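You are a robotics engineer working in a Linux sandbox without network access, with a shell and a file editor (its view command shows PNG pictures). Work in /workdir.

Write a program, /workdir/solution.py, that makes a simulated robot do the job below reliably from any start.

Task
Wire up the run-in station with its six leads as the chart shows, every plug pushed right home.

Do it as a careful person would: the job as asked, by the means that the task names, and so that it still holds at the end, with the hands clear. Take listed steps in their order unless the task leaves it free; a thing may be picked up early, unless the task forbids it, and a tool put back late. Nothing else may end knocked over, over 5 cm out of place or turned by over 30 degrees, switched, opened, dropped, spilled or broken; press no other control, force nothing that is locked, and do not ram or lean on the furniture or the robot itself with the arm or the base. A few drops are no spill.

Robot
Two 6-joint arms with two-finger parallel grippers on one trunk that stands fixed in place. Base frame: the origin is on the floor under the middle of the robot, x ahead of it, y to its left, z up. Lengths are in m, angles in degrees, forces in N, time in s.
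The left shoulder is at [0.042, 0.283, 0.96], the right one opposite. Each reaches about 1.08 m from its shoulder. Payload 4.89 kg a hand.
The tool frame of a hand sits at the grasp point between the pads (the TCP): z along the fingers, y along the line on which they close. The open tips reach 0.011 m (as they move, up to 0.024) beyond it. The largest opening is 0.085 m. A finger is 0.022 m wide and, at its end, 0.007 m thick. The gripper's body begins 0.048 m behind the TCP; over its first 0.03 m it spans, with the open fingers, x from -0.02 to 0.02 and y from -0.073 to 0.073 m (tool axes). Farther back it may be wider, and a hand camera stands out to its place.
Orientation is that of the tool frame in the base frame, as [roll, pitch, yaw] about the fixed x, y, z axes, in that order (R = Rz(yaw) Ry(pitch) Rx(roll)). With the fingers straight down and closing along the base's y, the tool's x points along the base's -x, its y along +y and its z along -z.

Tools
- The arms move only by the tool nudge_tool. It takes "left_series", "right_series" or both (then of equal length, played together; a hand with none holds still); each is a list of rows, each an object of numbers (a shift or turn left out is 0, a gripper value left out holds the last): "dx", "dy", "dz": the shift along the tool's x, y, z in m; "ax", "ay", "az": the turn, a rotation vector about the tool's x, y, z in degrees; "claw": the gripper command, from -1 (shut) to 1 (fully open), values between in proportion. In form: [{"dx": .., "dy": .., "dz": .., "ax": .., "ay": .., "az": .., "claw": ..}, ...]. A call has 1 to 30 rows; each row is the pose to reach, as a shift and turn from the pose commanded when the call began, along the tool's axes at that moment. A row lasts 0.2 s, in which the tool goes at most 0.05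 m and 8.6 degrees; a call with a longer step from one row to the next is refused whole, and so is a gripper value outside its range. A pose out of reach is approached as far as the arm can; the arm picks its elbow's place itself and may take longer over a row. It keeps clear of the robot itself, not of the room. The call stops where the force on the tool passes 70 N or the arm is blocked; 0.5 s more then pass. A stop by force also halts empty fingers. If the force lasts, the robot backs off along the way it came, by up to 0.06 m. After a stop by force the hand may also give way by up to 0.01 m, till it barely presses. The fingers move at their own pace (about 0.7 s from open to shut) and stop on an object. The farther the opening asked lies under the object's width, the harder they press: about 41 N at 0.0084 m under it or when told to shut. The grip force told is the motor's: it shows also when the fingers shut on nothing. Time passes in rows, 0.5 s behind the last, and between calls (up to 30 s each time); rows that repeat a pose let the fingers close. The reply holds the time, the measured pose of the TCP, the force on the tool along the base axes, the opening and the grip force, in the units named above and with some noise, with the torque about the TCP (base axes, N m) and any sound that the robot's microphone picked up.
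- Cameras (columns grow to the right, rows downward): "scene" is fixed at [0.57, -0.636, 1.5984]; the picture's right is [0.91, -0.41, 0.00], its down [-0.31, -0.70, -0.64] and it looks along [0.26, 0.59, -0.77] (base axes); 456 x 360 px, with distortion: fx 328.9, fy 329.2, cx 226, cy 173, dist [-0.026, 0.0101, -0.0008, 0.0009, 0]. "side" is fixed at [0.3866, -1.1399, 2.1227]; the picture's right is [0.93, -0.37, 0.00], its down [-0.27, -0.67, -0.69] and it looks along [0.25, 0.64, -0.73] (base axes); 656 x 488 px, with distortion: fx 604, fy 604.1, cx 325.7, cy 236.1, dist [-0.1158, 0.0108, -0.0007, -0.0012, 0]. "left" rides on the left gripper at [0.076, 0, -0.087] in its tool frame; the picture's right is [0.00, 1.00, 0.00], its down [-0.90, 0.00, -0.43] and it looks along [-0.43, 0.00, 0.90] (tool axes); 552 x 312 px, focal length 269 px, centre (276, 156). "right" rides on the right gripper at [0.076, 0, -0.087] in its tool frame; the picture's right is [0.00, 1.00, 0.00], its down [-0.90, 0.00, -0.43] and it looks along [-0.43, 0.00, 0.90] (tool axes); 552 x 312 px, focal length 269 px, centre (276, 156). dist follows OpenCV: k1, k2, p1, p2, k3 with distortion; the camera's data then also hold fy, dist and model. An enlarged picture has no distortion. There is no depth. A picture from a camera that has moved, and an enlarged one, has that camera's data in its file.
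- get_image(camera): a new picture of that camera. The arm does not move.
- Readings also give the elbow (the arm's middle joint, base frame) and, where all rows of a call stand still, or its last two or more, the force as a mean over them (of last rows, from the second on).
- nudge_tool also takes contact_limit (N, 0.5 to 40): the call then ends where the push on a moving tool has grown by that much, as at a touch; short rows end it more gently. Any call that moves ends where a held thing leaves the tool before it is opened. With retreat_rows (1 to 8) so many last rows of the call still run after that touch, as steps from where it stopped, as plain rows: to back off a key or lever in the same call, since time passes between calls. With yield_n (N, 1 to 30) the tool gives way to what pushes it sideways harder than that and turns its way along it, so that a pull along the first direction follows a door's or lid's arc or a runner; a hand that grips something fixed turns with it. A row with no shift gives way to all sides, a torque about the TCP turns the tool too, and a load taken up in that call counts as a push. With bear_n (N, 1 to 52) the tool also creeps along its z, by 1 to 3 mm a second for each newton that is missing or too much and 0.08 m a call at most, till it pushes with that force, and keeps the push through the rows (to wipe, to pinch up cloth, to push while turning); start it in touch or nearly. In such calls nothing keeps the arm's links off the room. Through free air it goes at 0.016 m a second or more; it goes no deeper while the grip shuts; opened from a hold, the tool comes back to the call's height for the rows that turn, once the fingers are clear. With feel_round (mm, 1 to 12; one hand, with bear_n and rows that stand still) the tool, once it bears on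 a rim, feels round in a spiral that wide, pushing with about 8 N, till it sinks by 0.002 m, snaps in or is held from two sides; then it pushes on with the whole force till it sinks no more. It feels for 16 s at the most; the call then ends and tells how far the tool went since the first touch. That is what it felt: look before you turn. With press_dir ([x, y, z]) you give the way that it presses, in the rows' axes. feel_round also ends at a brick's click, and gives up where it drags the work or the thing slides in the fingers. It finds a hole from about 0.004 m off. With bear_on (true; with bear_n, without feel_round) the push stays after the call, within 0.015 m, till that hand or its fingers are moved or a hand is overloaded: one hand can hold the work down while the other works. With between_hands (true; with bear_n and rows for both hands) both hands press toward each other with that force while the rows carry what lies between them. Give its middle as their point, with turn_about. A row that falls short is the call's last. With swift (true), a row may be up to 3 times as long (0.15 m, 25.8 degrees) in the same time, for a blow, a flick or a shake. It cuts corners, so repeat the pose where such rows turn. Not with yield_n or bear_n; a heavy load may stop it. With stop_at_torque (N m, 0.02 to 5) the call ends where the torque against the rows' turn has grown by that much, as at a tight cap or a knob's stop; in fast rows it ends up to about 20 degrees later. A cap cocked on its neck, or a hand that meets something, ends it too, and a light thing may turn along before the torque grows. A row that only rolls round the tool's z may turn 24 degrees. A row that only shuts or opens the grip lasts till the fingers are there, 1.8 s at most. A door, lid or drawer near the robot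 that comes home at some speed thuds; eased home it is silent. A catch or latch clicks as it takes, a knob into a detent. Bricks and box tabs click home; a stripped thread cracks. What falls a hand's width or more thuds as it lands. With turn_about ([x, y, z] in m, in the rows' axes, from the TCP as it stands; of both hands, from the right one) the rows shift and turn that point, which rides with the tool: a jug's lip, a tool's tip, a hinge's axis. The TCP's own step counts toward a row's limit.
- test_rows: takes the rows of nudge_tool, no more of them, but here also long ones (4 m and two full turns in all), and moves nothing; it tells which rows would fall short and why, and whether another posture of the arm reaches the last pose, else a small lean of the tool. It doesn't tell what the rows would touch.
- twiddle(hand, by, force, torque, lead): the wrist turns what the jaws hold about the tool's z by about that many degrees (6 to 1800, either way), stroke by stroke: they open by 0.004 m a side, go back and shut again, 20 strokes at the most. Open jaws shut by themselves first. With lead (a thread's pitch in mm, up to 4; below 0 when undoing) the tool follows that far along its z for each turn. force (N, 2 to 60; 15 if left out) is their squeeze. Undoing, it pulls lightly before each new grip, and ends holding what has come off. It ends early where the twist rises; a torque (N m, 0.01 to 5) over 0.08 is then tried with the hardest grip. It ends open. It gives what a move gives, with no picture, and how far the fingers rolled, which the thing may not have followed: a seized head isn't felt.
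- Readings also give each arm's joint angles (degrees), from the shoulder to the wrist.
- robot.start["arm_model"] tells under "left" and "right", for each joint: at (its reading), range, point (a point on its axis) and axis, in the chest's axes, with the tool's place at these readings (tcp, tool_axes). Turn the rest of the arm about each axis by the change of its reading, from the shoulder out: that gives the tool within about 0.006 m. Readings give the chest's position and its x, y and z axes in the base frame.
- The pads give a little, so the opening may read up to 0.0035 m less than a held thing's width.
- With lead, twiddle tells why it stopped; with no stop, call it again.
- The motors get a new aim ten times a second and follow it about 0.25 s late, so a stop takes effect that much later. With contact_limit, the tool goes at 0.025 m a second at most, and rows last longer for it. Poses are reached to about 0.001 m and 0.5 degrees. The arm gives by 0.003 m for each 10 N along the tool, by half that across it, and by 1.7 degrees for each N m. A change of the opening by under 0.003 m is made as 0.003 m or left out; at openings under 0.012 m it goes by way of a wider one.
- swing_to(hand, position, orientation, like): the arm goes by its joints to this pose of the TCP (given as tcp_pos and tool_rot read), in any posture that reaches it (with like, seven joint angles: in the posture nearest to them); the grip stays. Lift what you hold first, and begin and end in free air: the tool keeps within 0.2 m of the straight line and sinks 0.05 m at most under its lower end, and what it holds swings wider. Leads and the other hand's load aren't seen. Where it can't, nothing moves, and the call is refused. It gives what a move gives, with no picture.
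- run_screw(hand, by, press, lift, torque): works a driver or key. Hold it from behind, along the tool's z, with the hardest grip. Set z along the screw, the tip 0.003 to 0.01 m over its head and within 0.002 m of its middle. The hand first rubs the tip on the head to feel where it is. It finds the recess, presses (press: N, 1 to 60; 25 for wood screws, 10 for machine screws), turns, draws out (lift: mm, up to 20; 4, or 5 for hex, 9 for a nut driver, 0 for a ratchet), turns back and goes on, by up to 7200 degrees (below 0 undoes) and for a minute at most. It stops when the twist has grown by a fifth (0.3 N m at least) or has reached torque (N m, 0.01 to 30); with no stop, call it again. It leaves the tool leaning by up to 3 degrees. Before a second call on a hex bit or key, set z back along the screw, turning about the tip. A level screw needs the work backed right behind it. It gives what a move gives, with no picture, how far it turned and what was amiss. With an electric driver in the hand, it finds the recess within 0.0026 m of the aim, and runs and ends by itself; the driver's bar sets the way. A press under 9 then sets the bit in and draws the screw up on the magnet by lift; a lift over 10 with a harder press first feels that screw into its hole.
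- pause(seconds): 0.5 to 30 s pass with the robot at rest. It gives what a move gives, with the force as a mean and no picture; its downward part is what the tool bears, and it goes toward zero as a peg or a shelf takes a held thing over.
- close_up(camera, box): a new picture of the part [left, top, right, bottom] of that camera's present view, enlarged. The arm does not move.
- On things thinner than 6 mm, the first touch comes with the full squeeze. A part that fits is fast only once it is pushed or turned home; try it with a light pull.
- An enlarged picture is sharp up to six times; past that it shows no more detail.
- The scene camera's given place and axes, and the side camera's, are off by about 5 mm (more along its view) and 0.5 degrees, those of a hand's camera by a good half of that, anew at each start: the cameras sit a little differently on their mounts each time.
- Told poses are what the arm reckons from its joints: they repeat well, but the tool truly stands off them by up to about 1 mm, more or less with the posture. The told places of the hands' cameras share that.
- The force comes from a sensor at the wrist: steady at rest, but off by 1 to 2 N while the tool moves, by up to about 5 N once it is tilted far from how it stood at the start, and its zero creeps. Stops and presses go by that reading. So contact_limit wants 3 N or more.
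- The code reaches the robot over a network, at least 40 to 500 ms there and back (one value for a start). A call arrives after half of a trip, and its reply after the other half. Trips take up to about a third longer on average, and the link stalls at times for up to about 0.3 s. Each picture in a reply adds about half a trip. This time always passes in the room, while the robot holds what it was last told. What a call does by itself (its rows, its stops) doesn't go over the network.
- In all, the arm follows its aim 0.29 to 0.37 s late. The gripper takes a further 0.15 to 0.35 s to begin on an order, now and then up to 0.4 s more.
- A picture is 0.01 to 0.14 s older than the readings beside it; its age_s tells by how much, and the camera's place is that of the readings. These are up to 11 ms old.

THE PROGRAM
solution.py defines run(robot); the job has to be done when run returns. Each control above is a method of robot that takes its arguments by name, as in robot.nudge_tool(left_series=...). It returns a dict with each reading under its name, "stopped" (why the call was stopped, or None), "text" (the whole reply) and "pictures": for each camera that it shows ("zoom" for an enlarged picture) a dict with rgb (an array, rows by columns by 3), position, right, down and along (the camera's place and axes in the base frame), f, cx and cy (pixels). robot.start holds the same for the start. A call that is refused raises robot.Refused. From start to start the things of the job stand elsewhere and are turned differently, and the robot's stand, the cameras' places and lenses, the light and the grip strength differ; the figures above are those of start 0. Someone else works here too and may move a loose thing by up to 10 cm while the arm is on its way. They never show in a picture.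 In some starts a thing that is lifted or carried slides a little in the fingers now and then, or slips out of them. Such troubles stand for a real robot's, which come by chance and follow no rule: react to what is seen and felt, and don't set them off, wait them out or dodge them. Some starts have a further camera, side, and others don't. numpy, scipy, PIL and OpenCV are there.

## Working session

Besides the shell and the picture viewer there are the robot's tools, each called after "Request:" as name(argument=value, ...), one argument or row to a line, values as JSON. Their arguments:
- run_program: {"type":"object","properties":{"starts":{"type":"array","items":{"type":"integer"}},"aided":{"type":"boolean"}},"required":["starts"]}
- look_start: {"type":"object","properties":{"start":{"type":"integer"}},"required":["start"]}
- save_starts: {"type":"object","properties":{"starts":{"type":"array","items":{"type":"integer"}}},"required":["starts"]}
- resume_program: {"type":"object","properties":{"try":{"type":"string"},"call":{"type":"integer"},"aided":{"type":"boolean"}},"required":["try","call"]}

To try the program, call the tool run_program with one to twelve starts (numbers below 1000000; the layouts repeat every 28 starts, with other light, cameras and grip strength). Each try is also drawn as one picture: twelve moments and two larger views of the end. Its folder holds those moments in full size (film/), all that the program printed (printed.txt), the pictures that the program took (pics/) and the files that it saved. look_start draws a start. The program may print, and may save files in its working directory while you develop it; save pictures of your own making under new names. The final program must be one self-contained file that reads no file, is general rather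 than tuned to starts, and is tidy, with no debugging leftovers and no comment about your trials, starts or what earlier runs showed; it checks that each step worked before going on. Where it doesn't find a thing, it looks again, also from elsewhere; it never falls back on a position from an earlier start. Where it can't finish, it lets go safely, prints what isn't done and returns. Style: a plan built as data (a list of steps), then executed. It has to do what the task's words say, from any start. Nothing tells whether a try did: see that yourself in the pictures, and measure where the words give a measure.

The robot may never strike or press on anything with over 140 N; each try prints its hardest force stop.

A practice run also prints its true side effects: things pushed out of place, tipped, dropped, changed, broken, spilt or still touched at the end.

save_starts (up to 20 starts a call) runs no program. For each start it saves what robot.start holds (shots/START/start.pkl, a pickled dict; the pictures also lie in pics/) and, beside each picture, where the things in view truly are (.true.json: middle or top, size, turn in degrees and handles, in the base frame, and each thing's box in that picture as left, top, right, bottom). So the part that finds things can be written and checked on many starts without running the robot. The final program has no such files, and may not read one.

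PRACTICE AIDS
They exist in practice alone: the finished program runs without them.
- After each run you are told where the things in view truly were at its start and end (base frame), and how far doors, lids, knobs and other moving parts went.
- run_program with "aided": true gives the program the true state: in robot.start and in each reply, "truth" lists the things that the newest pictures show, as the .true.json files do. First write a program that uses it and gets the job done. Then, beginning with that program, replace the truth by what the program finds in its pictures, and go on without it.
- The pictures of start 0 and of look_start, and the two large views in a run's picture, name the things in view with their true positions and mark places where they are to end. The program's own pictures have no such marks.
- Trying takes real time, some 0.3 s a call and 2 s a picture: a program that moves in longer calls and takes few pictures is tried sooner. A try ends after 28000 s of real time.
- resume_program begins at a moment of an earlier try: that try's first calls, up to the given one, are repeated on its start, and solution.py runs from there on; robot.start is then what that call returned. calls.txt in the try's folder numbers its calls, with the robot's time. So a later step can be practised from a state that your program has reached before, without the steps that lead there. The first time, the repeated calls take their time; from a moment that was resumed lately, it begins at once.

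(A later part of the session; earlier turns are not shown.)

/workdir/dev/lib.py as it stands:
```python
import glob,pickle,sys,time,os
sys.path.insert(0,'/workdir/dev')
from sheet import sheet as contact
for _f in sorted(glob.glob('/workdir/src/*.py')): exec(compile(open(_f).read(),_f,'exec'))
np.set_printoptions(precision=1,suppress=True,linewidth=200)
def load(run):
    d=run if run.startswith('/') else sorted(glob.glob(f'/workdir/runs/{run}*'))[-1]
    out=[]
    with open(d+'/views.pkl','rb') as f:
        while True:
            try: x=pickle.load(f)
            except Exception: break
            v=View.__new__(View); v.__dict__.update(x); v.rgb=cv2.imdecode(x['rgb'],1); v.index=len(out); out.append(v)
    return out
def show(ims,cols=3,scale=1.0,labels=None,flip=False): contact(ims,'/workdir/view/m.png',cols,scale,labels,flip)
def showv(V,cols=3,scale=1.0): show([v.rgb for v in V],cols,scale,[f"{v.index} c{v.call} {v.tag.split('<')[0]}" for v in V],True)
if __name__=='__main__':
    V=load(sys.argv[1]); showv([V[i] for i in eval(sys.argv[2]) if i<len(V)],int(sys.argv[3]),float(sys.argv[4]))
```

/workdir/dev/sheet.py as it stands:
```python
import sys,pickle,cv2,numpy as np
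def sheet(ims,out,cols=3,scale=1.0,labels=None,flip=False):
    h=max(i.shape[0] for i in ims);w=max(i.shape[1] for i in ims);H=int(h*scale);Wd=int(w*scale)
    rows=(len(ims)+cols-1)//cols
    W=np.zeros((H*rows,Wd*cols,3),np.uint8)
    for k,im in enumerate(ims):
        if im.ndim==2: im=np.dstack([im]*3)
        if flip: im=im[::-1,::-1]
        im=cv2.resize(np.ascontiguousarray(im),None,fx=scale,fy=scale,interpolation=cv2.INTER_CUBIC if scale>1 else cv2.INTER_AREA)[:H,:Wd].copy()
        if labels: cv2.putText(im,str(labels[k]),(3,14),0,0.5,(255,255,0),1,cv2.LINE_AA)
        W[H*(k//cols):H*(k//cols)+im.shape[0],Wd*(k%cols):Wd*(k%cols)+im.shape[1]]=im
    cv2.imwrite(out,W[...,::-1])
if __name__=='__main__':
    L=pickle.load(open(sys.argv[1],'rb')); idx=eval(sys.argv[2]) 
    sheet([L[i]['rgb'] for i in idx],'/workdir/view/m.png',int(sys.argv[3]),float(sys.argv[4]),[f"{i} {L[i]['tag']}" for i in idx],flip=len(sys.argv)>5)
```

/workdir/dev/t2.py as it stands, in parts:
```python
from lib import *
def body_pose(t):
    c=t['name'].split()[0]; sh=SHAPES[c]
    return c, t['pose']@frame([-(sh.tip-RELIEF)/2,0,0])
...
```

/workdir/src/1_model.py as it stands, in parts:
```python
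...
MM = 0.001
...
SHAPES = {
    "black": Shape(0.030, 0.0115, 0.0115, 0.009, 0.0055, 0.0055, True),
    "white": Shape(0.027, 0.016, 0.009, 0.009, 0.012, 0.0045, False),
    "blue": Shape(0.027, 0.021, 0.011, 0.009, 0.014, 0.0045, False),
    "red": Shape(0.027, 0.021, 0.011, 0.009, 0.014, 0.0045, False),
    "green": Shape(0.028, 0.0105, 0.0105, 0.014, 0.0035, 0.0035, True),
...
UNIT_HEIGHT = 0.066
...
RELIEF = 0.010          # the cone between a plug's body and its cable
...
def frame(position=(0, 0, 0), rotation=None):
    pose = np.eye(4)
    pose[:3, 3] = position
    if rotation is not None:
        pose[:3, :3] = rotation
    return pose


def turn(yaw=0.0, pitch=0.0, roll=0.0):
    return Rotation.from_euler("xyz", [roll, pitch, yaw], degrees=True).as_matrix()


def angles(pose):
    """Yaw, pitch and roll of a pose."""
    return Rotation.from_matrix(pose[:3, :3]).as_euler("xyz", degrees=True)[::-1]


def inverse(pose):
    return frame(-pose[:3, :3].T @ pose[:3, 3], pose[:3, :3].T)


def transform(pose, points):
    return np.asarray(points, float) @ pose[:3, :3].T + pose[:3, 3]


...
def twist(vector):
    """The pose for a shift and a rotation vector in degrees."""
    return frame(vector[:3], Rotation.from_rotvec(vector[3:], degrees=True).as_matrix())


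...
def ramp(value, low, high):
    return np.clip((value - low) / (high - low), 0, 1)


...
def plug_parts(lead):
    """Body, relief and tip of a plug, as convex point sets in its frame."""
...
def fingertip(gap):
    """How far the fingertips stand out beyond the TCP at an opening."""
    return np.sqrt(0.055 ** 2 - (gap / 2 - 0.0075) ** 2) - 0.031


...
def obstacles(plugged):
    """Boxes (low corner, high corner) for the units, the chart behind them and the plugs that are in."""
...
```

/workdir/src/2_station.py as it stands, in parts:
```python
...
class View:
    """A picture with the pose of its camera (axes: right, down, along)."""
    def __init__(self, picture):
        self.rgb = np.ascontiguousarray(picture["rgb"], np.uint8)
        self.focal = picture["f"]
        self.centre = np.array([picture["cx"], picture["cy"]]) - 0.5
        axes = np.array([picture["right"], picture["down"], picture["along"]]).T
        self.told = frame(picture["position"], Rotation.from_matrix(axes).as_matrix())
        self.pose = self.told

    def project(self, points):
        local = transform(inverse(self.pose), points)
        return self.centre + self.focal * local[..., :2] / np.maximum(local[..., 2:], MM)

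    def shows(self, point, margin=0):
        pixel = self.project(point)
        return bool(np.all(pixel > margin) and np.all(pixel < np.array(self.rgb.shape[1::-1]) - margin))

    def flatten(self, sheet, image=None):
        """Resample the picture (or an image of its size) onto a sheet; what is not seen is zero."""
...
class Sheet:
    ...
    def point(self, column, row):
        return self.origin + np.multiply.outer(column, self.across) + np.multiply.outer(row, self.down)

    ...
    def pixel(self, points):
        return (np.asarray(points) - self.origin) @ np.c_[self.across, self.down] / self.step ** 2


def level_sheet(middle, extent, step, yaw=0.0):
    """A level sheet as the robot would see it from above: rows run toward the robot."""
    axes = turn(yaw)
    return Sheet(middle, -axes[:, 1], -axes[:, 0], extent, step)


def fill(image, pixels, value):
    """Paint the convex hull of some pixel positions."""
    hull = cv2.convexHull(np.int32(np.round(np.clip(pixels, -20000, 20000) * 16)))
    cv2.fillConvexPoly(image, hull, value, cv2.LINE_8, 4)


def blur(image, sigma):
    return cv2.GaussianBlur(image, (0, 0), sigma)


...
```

View /workdir/view/m.png

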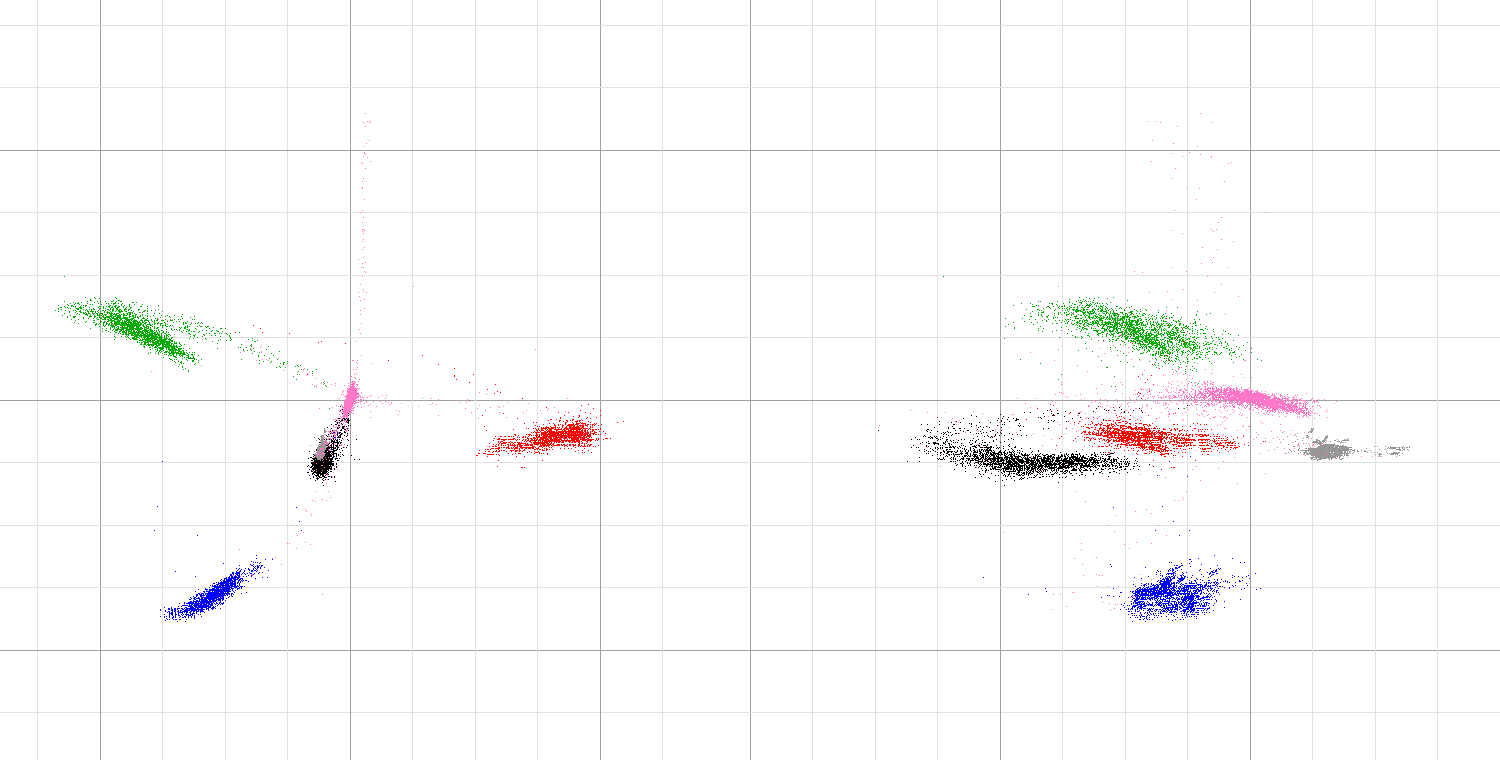

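```bash
cd /workdir && cat > src/3_plugs.py <<'E'


# ----------------------------------------------------------- leads and plugs

Plug = namedtuple("Plug", "lead pose")


def log_colours(view):
    """Brightness, red over green and green over blue, on a log scale."""
    logs = np.log(blur(view.rgb.astype(np.float32), 0.6) + 8)
    return np.dstack([logs.mean(-1), logs[..., 0] - logs[..., 1], logs[..., 1] - logs[..., 2]])


def painted(view, solids, grow=0):
    """Which pixels of a view show any of these convex point sets."""
    mask = np.zeros(view.rgb.shape[:2], np.uint8)
    for points in solids:
        if transform(inverse(view.pose), points)[:, 2].min() > 0.01:
            fill(mask, view.project(points), 1)
    return cv2.dilate(mask, np.ones((2 * grow + 1,) * 2, np.uint8)) > 0


def corners(low, high):
    return np.array(list(product(*zip(low, high))), float)


def finger_mask(view):
    tip, half = fingertip(view.gap), view.gap / 2
    blocks = [((-0.011, half, tip - 0.038), (0.011, half + 0.007, tip)),
              ((-0.008, half, tip - 0.050), (0.008, half + 0.013, tip - 0.006)),
              ((-0.018, 0, -0.07), (0.018, half + 0.032, tip - 0.038))]
    return painted(view, [transform(view.tool, corners(*block) * [1, sign, 1])
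                          for block in blocks for sign in (-1, 1)], 2)


def unit_mask(view):
    return painted(view, [corners(*box) for box in obstacles(())[:-1]], 1)


def table_mask(view):
    """Pixels that look down on the strip of table in front of the units."""
    rows, columns = np.indices(view.rgb.shape[:2])
    rays = np.dstack([columns - view.centre[0], rows - view.centre[1], np.full(rows.shape, view.focal)])
    rays = rays @ view.pose[:3, :3].T
    x = view.pose[0, 3] - rays[..., 0] * view.pose[2, 3] / np.minimum(rays[..., 2], -1)
    return (x > -0.25) & (x < -0.005) & ~finger_mask(view)


def table_tone(view):
    """The table's colour in this view, or None if too little of it shows."""
    mask = table_mask(view)
    return np.median(log_colours(view)[mask], 0) if mask.mean() > 0.2 else None


def lead_maps(view):
    """For each lead, how well every pixel fits its colour (0 to 1), judged against the table's."""
    if view.maps is None:
        light, red, yellow = np.moveaxis(log_colours(view) - view.tone, -1, 0).astype(np.float32)
        bare = (table_mask(view) & (np.abs(red) < 0.06) & (np.abs(yellow) < 0.09)).astype(np.float32)
        around = [cv2.resize(blur(cv2.resize(image, None, fx=1 / 6, fy=1 / 6, interpolation=cv2.INTER_AREA), 5),
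                             bare.shape[::-1]) for image in (light * bare, bare)]
        overall = np.median(light[bare > 0]) if bare.mean() > 0.02 else 0
        light = light - (around[0] + 0.03 * overall) / (around[1] + 0.03)
        maps = {"red": ramp(red, 0.2, 0.5),
                "green": ramp(0.7 * yellow - red, 0.25, 0.6) * ramp(-red, 0.12, 0.28),
                "blue": ramp(-yellow, 0.35, 0.6) * ramp(-red, 0.15, 0.3),
                "yellow": ramp(yellow, 0.25, 0.6) * ramp(red, -0.3, -0.15)}
        plain = 1 - ramp(np.max(list(maps.values()), 0), 0, 0.3)
        grey = -0.45 * red - 0.9 * yellow
        maps["white"] = plain * ramp(grey, 0.06, 0.15) * ramp(light, -0.3, -0.1)
        maps["black"] = plain * ramp(grey, 0.02, 0.12) * ramp(-light, 0.25, 0.55)
        view.maps = maps
    return view.maps


@lru_cache(None)
def plug_stencil(lead):
    """Points around a plug seen from above, with weights: where its colour should and should not be."""
    shape = SHAPES[lead]
    half, side = shape.length / 2, shape.width / 2
    zones = [((1.5 * MM - half, half - MM), (0, side - 1.5 * MM), 1.0),
             ((-half - 0.024, -half - 2 * MM), (0, 0.7 * MM), 0.35),
             ((-half, half), (side + 3 * MM, side + 5 * MM), -0.5),
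             ((-half - 0.014, -half - 4 * MM), (4.8 * MM, 6.5 * MM), -0.4),
             ((half + shape.tip + 3 * MM, half + shape.tip + 0.012), (0, 2 * MM), -0.4)]
    points, weights = [], []
    for along, across, weight in zones:
        zone = list(product(np.linspace(*along, 8), np.outer((-1, 1), np.linspace(*across, 3)).ravel(), [0]))
        points += zone
        weights += [weight / len(zone) / 1.35] * len(zone)
    return np.array(points), np.array(weights)


def sample(image, pixels):
    pixels = np.clip(np.rint(pixels).astype(int), 0, np.array(image.shape[1::-1]) - 1)
    return image[pixels[..., 1], pixels[..., 0]]


def spot_plugs(view, lead, support, middle, extent, hidden):
    """Plugs of one colour that lie at the height of a support: (score, Plug), best first."""
    sheet = level_sheet([*middle[:2], support + 0.6 * SHAPES[lead].height], extent, MM)
    image = view.flatten(sheet, np.where(hidden, 0, lead_maps(view)[lead]).astype(np.float32))
    thick = cv2.blur(image, (7, 7))
    rows, columns = np.nonzero((thick > 0.62) & (np.indices(thick.shape).sum(0) % 2 == 0))
    if not len(rows):
        return []
    keep = np.linspace(0, len(rows) - 1, min(len(rows), 2500)).astype(int)
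    places = np.c_[columns, rows][keep]
    stencil, weights = plug_stencil(lead)
    headings = np.arange(-180, 180, 7.5)
    offsets = [sheet.pixel(sheet.origin + stencil @ turn(heading).T) for heading in headings]
    scores = np.array([sample(image, places[:, None] + offset) @ weights for offset in offsets])
    best, found = scores.max(0), []
    while best.max() > 0.42 and len(found) < 4:
        index = best.argmax()
        pose = frame(sheet.point(*places[index]), turn(headings[scores[:, index].argmax()]))
        pose[2, 3] = support + SHAPES[lead].height / 2
        found.append((float(best[index]), Plug(lead, pose)))
        best[np.linalg.norm(places - places[index], axis=1) < 24] = 0
    return found


def outside(outline, pixels):
    """How far pixels lie outside the convex hull of an outline (below zero inside)."""
    hull = outline[cv2.convexHull(outline.astype(np.float32), returnPoints=False)[:, 0]]
    edges = np.roll(hull, -1, 0) - hull
    normals = edges[:, ::-1] * [1, -1] / (np.linalg.norm(edges, axis=1, keepdims=True) + 1e-9)
    return (pixels @ normals.T - (hull * normals).sum(1)).max(1)


class Outline:
    """Compares the outline of a plug's body and relief with the pixels of its colour in one view."""

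    ROUNDING = 0.8 * MM

    def __init__(self, view, plug, softness, held):
        self.view, self.softness = view, softness
        body, relief, tip = plug_parts(plug.lead)
        self.parts = [part * (1 - self.ROUNDING / np.abs(part).max(0)) for part in (body, relief)]
        self.parts[1][:, 0] = relief[:, 0]
        self.scale = view.focal / transform(inverse(view.pose), plug.pose[:3, 3])[2]
        maps, plain = lead_maps(view), plug.lead in ("black", "white")
        weight = 1 - np.max([image for lead, image in maps.items() if lead != plug.lead], 0)
        weight[finger_mask(view)] = held and plug.lead != "black"
        if plug.pose[2, 3] > UNIT_HEIGHT and not held:
            weight[unit_mask(view)] = 1
        elif plain or not held:
            weight[unit_mask(view)] = 0
        from_behind = transform(inverse(plug.pose), view.pose[:3, 3])[0] < 0
        weight[painted(view, [transform(plug.pose, tip)], int(self.scale * MM))] = from_behind and not plain
        stride = max(1, int(self.scale * softness / 2))
        pixels = np.argwhere(np.ones(weight.shape, bool)[::stride, ::stride])[:, ::-1] * stride
        pixels = pixels[np.linalg.norm(pixels - view.project(plug.pose[:3, 3]), axis=1) < 0.032 * self.scale]
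        self.pixels = pixels[np.abs(self.distance(plug.pose, pixels)) < 2.5 * softness]
        self.weight = sample(weight, self.pixels) * stride / self.scale / MM / np.sqrt(softness / MM)
        sigma = 0.45 * softness * self.scale
        seen = blur(maps[plug.lead] * weight, sigma) / (blur(weight, sigma) + 1e-3)
        self.seen = sample(seen, self.pixels)

    def distance(self, pose, pixels):
        gaps = [outside(self.view.project(transform(pose, part)), pixels) for part in self.parts]
        return np.minimum(*gaps) / self.scale - self.ROUNDING

    def residuals(self, pose):
        return self.weight * (0.5 - 0.5 * np.tanh(1.7 * self.distance(pose, self.pixels) / self.softness) - self.seen)


def fit_plug(views, plug, doubt, held=False):
    """Refine a plug's pose by its outline in some views.

    doubt gives how far off each of its six coordinates may be. Returns the plug and the misfit (0 to 1).
    """
    x, doubt = np.zeros(6), np.asarray(doubt, float)
    for softness in (2.5 * MM, 1.2 * MM, 0.6 * MM):
        outlines = [Outline(view, plug._replace(pose=plug.pose @ twist(x * doubt)), softness, held) for view in views]

        def residuals(x):
            pose = plug.pose @ twist(x * doubt)
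            return np.concatenate([outline.residuals(pose) for outline in outlines] + [0.25 * x])

        result = least_squares(residuals, x, ftol=1e-3, max_nfev=10)
        x = result.x
    weight = sum(outline.weight @ outline.weight for outline in outlines)
    misfit = np.sqrt((result.fun[:-6] @ result.fun[:-6] + 10) / (weight + 10))
    return plug._replace(pose=plug.pose @ twist(x * doubt)), float(misfit)
E
python - <<'E'
s=open('/workdir/src/2_station.py').read()
s=s.replace("""        self.pose = self.told

""","""        self.pose = self.told
        self.tool = self.gap = self.tone = self.maps = None

""")
open('/workdir/src/2_station.py','w').write(s)
E
cat >> dev/lib.py <<'E'
def body_pose(t):
    c=t['name'].split()[0]; sh=SHAPES[c]
    return c, t['pose']@frame([-(sh.tip-RELIEF)/2,0,0])
def draw(v,plug,col=(255,0,255),im=None,k=1):
    im=cv2.resize(v.rgb,None,fx=k,fy=k,interpolation=cv2.INTER_CUBIC) if im is None else im
    for part in plug_parts(plug.lead):
        h=cv2.convexHull(np.int32(((v.project(transform(plug.pose,part))+.5)*k-.5)*16)); cv2.polylines(im,[h],True,col,1,cv2.LINE_AA,4)
    return im
def crop(v,plug,size=.035,out=200,extra=()):
    c=v.project(plug.pose[:3,3]); r=size*v.focal/transform(inverse(v.pose),plug.pose[:3,3])[2]; k=out/2/r
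    w=View.__new__(View); w.__dict__.update(v.__dict__); w.focal=v.focal*k; w.centre=(v.centre-c)*k+out/2
    w.rgb=cv2.warpAffine(v.rgb,np.array([[k,0,out/2-k*c[0]],[0,k,out/2-k*c[1]]]),(out,out),flags=cv2.INTER_CUBIC)
    im=draw(w,plug)
    for p in extra: draw(w,p,(0,255,255),im)
    return im
PAL=dict(black=(90,90,90),white=(255,255,255),red=(255,0,0),blue=(0,80,255),green=(0,220,0),yellow=(255,220,0))
def classes(v): return np.clip(sum(m[...,None]*np.array(PAL[c]) for c,m in lead_maps(v).items()),0,255).astype(np.uint8)
E
python - <<'E'
s=open('/workdir/dev/lib.py').read()
i=s.index("if __name__"); j=s.index("def body_pose")
s=s[:i]+s[j:]+s[i:j]
s=s.replace("v=View.__new__(View); v.__dict__.update(x)","v=View.__new__(View); v.maps=v.tone=None; v.__dict__.update(x)")
open('/workdir/dev/lib.py','w').write(s)
E
cat > dev/t3.py <<'E'
from lib import *
good=[];bad=[];t0=time.time();n=0
for d in sorted(glob.glob('/workdir/runs/01[34]_*')):
    V=load(d); T=[v for v in V if v.tag.startswith('look')][:3]
    TR=[body_pose(t) for v in V for t in v.truth if v.tag.startswith('look')]
    for v in T:
        v.tone=table_tone(v); hid=unit_mask(v)|finger_mask(v); n+=1
        for c in SHAPES:
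            F=spot_plugs(v,c,0,[-.11,v.point[1]],(.56,.3),hid)
            for sc,p in F:
                e=min([np.linalg.norm(P[:2,3]-p.pose[:2,3])+.0002*abs((angles(P)[0]-angles(p.pose)[0]+180)%360-180) for k,P in TR if k==c] or [1])
                if e<.008 or (c=='yellow' and sc>.8): good.append((sc,e,c,crop(v,p)))
                else: bad.append((sc,e,c,crop(v,p),d[-2:]))
            for t in v.truth:
                k,P=body_pose(t)
                if k==c and abs(P[1,3]-v.point[1])<.2 and P[2,3]<.05 and not any(np.linalg.norm(P[:2,3]-p.pose[:2,3])<.008 for _,p in F): print('missed',d[-2:],c,P[:3,3]*1e3); bad.append((2,0,c,crop(v,Plug(c,P)),d[-2:]))
print((time.time()-t0)/n,len(good),len(bad),np.percentile([g[0] for g in good],[0,2,10,50])*100)
good.sort(key=lambda g:g[0]);bad.sort(key=lambda g:-g[0])
A=good[:16]+bad[:32]
show([a[3] for a in A],8,1,[f"{a[0]:.2f} {a[2]} {a[4] if len(a)>4 else 'ok'}" for a in A],True)
E
cd dev && python t3.py
```

```text
1.0843029192515783 241 399 [77.6 82.6 87.2 96.9]
```

View /workdir/view/m.png

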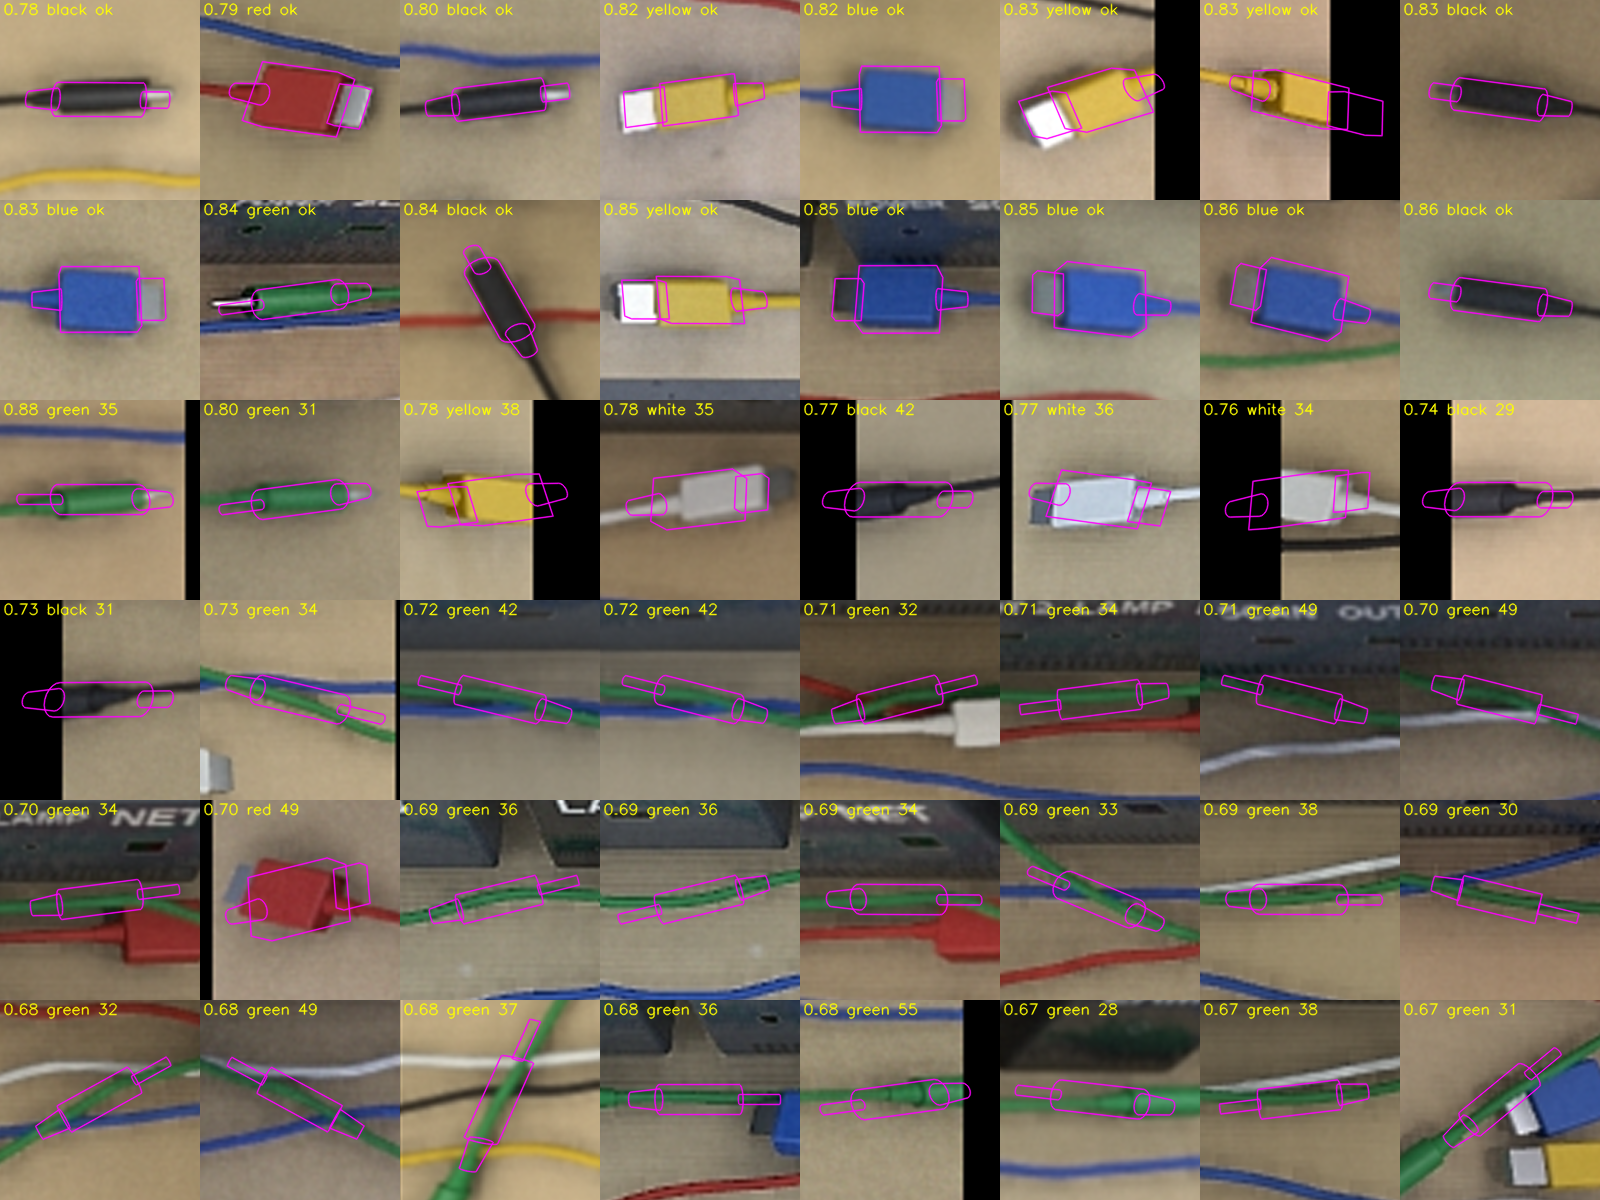

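```bash
cd /workdir && python - <<'E'
s=open('src/3_plugs.py').read()
i=s.index("@lru_cache(None)\ndef plug_stencil"); j=s.index("def outside(")
s=s[:i]+'''def sample(image, pixels):
    pixels = np.clip(np.rint(pixels).astype(int), 0, np.array(image.shape[1::-1]) - 1)
    return image[pixels[..., 1], pixels[..., 0]]


def plug_likeness(image, sheet, places, heading, lead):
    """How much a lead's colour map looks like a plug of that heading at each of some places."""
    shape = SHAPES[lead]
    half, side = shape.length / 2, shape.width / 2
    nose = half + (shape.tip if lead in PLAIN else 0)

    def zone(back, front, inner, outer):
        grid = np.stack(np.meshgrid(np.linspace(back, front, 6), (-1, 1), np.linspace(inner, outer, 3), indexing="ij"))
        points = np.stack([grid[0], grid[1] * grid[2], 0 * grid[0]], -1) @ turn(heading).T
        return sample(image, places[:, None, None, None] + sheet.pixel(sheet.origin + points))

    body = zone(2 * MM - half, half - 2 * MM, 0.55 * side, side - 1.3 * MM).min(2).mean((1, 2))
    cable = zone(-half - 0.022, -half - 3 * MM, 0, 2 * MM).max((2, 3)).mean(1)
    flanks = zone(-half, half, side + 3 * MM, side + 5 * MM).mean((1, 2, 3))
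    shoulders = zone(-half - 0.014, -half - 4 * MM, 5 * MM, 7 * MM).mean((1, 2, 3))
    ahead = zone(nose + 4 * MM, nose + 0.014, 1.5 * MM, 7.5 * MM).max((2, 3)).mean(1)
    return body * (0.6 + 0.4 * cable) - 0.5 * flanks - 0.4 * shoulders - 0.4 * ahead


def spot_plugs(view, lead, support, middle, extent, hidden):
    """Plugs of one colour that lie at the height of a support: (score, Plug), best first."""
    sheet = level_sheet([*middle[:2], support + 0.6 * SHAPES[lead].height], np.add(extent, 0.09), MM)
    image = view.flatten(sheet, np.where(hidden, 0, lead_maps(view)[lead]).astype(np.float32))
    places = np.argwhere(cv2.blur(image, (8, 8))[45:-45, 45:-45] > 0.66)[:, ::-1] + 45
    places = places[places.sum(1) % 2 == 0]
    if not len(places):
        return []
    places = places[np.linspace(0, len(places) - 1, min(len(places), 1500)).astype(int)]
    headings = np.arange(-180, 180, 7.5)
    scores = np.array([plug_likeness(image, sheet, places, heading, lead) for heading in headings])
    best, found = scores.max(0), []
    while best.max() > 0.25 and len(found) < 4:
        index = best.argmax()
        pose = frame(sheet.point(*places[index]), turn(headings[scores[:, index].argmax()]))
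        pose[2, 3] = support + SHAPES[lead].height / 2
        found.append((float(best[index]), Plug(lead, pose)))
        best[np.linalg.norm(places - places[index], axis=1) < 24] = 0
    return found


'''+s[j:]
s=s.replace('''Plug = namedtuple("Plug", "lead pose")
''','''Plug = namedtuple("Plug", "lead pose")
PLAIN = ("black", "white")      # leads whose colour is also that of metal, lettering or the units
''').replace('plug.lead in ("black", "white")','plug.lead in PLAIN')
s=s.replace('ramp(red, 0.2, 0.5)','ramp(red, 0.22, 0.55)').replace('ramp(0.7 * yellow - red, 0.25, 0.6)','ramp(0.7 * yellow - red, 0.28, 0.7)').replace('ramp(yellow, 0.25, 0.6)','ramp(yellow, 0.28, 0.7)')
open('src/3_plugs.py','w').write(s)
E
cd dev && sed -i 's/(.56,.3)/(.44,.3)/; s/or (c==.yellow. and sc>.8)/or (c=="yellow" and sc>.6)/' t3.py && python t3.py
```

```text
0.6722063961483183 203 30 [52.4 61.  79.3 95.9]
```

View /workdir/view/m.png

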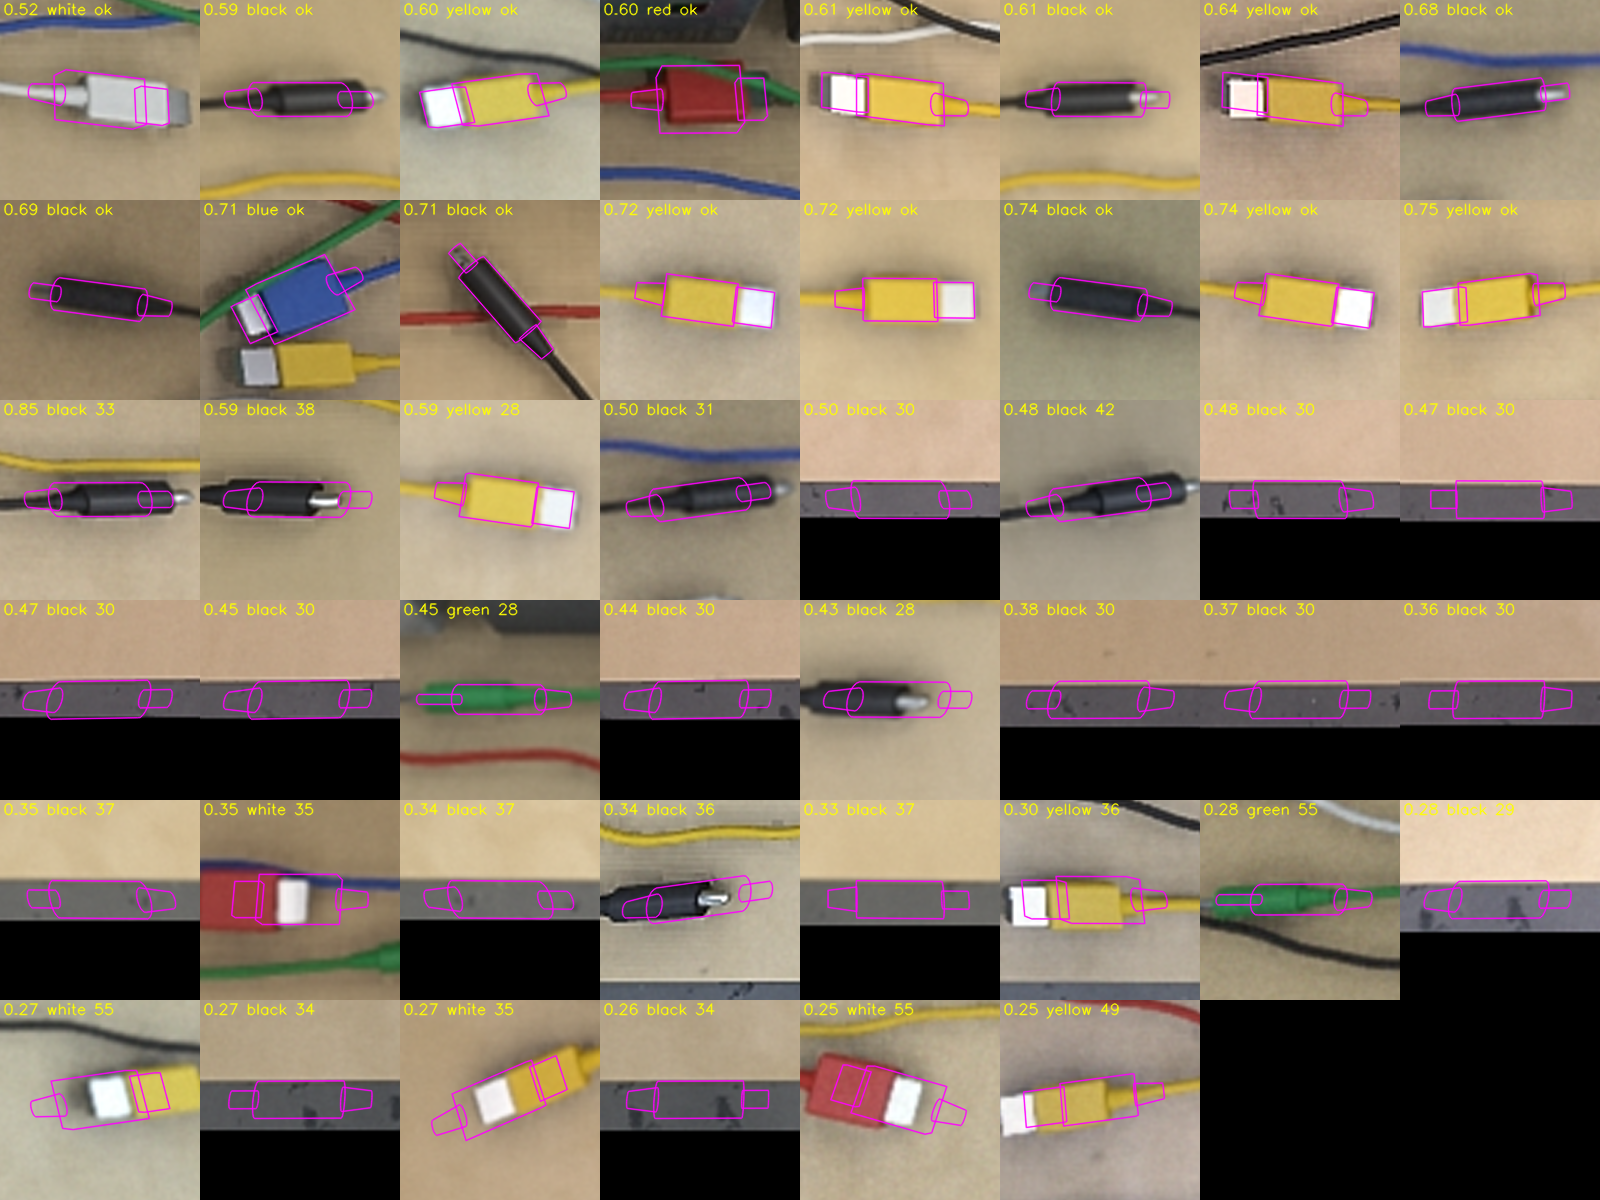

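```bash
cd /workdir && ls -la . src dev runs | head -120 && wc -l src/*.py dev/*.py
```

```text
.:
total 72
drwxr-xr-x  9 agent agent  4096 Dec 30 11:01 .
drwxr-xr-x 22 root  root   4096 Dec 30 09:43 ..
drwxr-xr-x  2 agent agent  4096 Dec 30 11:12 dev
-rw-r--r--  1 agent agent   679 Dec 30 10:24 mont.py
drwxr-xr-x  2 agent agent  4096 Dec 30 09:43 pics
drwxr-xr-x 29 agent agent  4096 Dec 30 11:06 runs
drwxr-xr-x 30 agent agent  4096 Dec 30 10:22 shots
-rw-r--r--  1 agent agent 31013 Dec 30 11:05 solution.py
drwxr-xr-x  2 agent agent  4096 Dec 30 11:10 src
drwxr-xr-x  3 agent agent  4096 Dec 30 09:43 start0
drwxr-xr-x  2 agent agent  4096 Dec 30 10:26 view

dev:
total 328
drwxr-xr-x 2 agent agent   4096 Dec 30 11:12 .
drwxr-xr-x 9 agent agent   4096 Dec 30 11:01 ..
-rw-r--r-- 1 agent agent    943 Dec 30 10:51 ba.pkl
-rw-r--r-- 1 agent agent   2302 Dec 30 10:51 ba.py
-rw-r--r-- 1 agent agent   1628 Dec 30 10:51 ba2.py
-rw-r--r-- 1 agent agent   2362 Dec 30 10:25 base.py
-rw-r--r-- 1 agent agent   1808 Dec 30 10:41 coarse.pkl
-rw-r--r-- 1 agent agent    857 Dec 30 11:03 collect.py
-rw-r--r-- 1 agent agent    993 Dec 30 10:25 e1.py
-rw-r--r-- 1 agent agent   1050 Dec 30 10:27 e2.py
-rw-r--r-- 1 agent agent   1054 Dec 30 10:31 e3.py
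-rw-r--r-- 1 agent agent   1329 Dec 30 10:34 e4.py
-rw-r--r-- 1 agent agent   1389 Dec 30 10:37 e5.py
-rw-r--r-- 1 agent agent   1710 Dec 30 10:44 e6.py
-rw-r--r-- 1 agent agent    893 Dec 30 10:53 e7.py
-rw-r--r-- 1 agent agent   1500 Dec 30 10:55 e8.py
-rw-r--r-- 1 agent agent   1181 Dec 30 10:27 geo.py
-rw-r--r-- 1 agent agent   1956 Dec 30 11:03 hook.py
-rw-r--r-- 1 agent agent   1690 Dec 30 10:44 keys.pkl
-rw-r--r-- 1 agent agent   2156 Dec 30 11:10 lib.py
-rw-r--r-- 1 agent agent 233715 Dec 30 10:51 obs.pkl
-rw-r--r-- 1 agent agent    977 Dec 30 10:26 sheet.py
-rw-r--r-- 1 agent agent   1744 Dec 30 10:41 t.py
-rw-r--r-- 1 agent agent   2165 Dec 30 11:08 t2.py
-rw-r--r-- 1 agent agent   1296 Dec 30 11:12 t3.py

runs:
total 116
drwxr-xr-x 29 agent agent 4096 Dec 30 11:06 .
drwxr-xr-x  9 agent agent 4096 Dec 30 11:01 ..
drwxr-xr-x  4 agent agent 4096 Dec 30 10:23 003_start0
drwxr-xr-x  4 agent agent 4096 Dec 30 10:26 004_start0
drwxr-xr-x  4 agent agent 4096 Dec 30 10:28 005_start0
drwxr-xr-x  4 agent agent 4096 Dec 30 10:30 006_start0
drwxr-xr-x  4 agent agent 4096 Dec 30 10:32 007_start0
drwxr-xr-x  4 agent agent 4096 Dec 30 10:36 008_start0
drwxr-xr-x  4 agent agent 4096 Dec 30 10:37 009_start0
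drwxr-xr-x  4 agent agent 4096 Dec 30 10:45 010_start0
drwxr-xr-x  4 agent agent 4096 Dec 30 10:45 010_start14
drwxr-xr-x  4 agent agent 4096 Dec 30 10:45 010_start33
drwxr-xr-x  4 agent agent 4096 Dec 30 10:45 010_start62
drwxr-xr-x  4 agent agent 4096 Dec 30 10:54 011_start0
drwxr-xr-x  4 agent agent 4096 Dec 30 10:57 012_start0
drwxr-xr-x  4 agent agent 4096 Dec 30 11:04 013_start30
drwxr-xr-x  4 agent agent 4096 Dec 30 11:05 013_start31
drwxr-xr-x  4 agent agent 4096 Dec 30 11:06 014_start28
drwxr-xr-x  4 agent agent 4096 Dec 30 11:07 014_start29
drwxr-xr-x  4 agent agent 4096 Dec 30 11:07 014_start32
drwxr-xr-x  4 agent agent 4096 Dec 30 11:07 014_start33
drwxr-xr-x  4 agent agent 4096 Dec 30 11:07 014_start34
drwxr-xr-x  4 agent agent 4096 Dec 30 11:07 014_start35
drwxr-xr-x  4 agent agent 4096 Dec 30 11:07 014_start36
drwxr-xr-x  4 agent agent 4096 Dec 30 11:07 014_start37
drwxr-xr-x  4 agent agent 4096 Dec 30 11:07 014_start38
drwxr-xr-x  4 agent agent 4096 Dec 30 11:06 014_start42
drwxr-xr-x  4 agent agent 4096 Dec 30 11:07 014_start49
drwxr-xr-x  4 agent agent 4096 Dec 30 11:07 014_start55

src:
total 56
drwxr-xr-x 2 agent agent 4096 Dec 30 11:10 .
drwxr-xr-x 9 agent agent 4096 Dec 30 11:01 ..
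-rw-r--r-- 1 agent agent 9540 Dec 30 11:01 1_model.py
-rw-r--r-- 1 agent agent 8910 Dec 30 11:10 2_station.py
-rw-r--r-- 1 agent agent 9315 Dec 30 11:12 3_plugs.py
-rw-r--r-- 1 agent agent 6928 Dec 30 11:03 4_hands.py
-rw-r--r-- 1 agent agent 2882 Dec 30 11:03 5_setup.py
  243 src/1_model.py
  189 src/2_station.py
  184 src/3_plugs.py
  156 src/4_hands.py
   61 src/5_setup.py
   38 dev/ba.py
   25 dev/ba2.py
   39 dev/base.py
   14 dev/collect.py
   25 dev/e1.py
   27 dev/e2.py
   23 dev/e3.py
   27 dev/e4.py
   27 dev/e5.py
   30 dev/e6.py
   20 dev/e7.py
   23 dev/e8.py
   25 dev/geo.py
   34 dev/hook.py
   35 dev/lib.py
   15 dev/sheet.py
   36 dev/t.py
   40 dev/t2.py
   20 dev/t3.py
 1356 total
```

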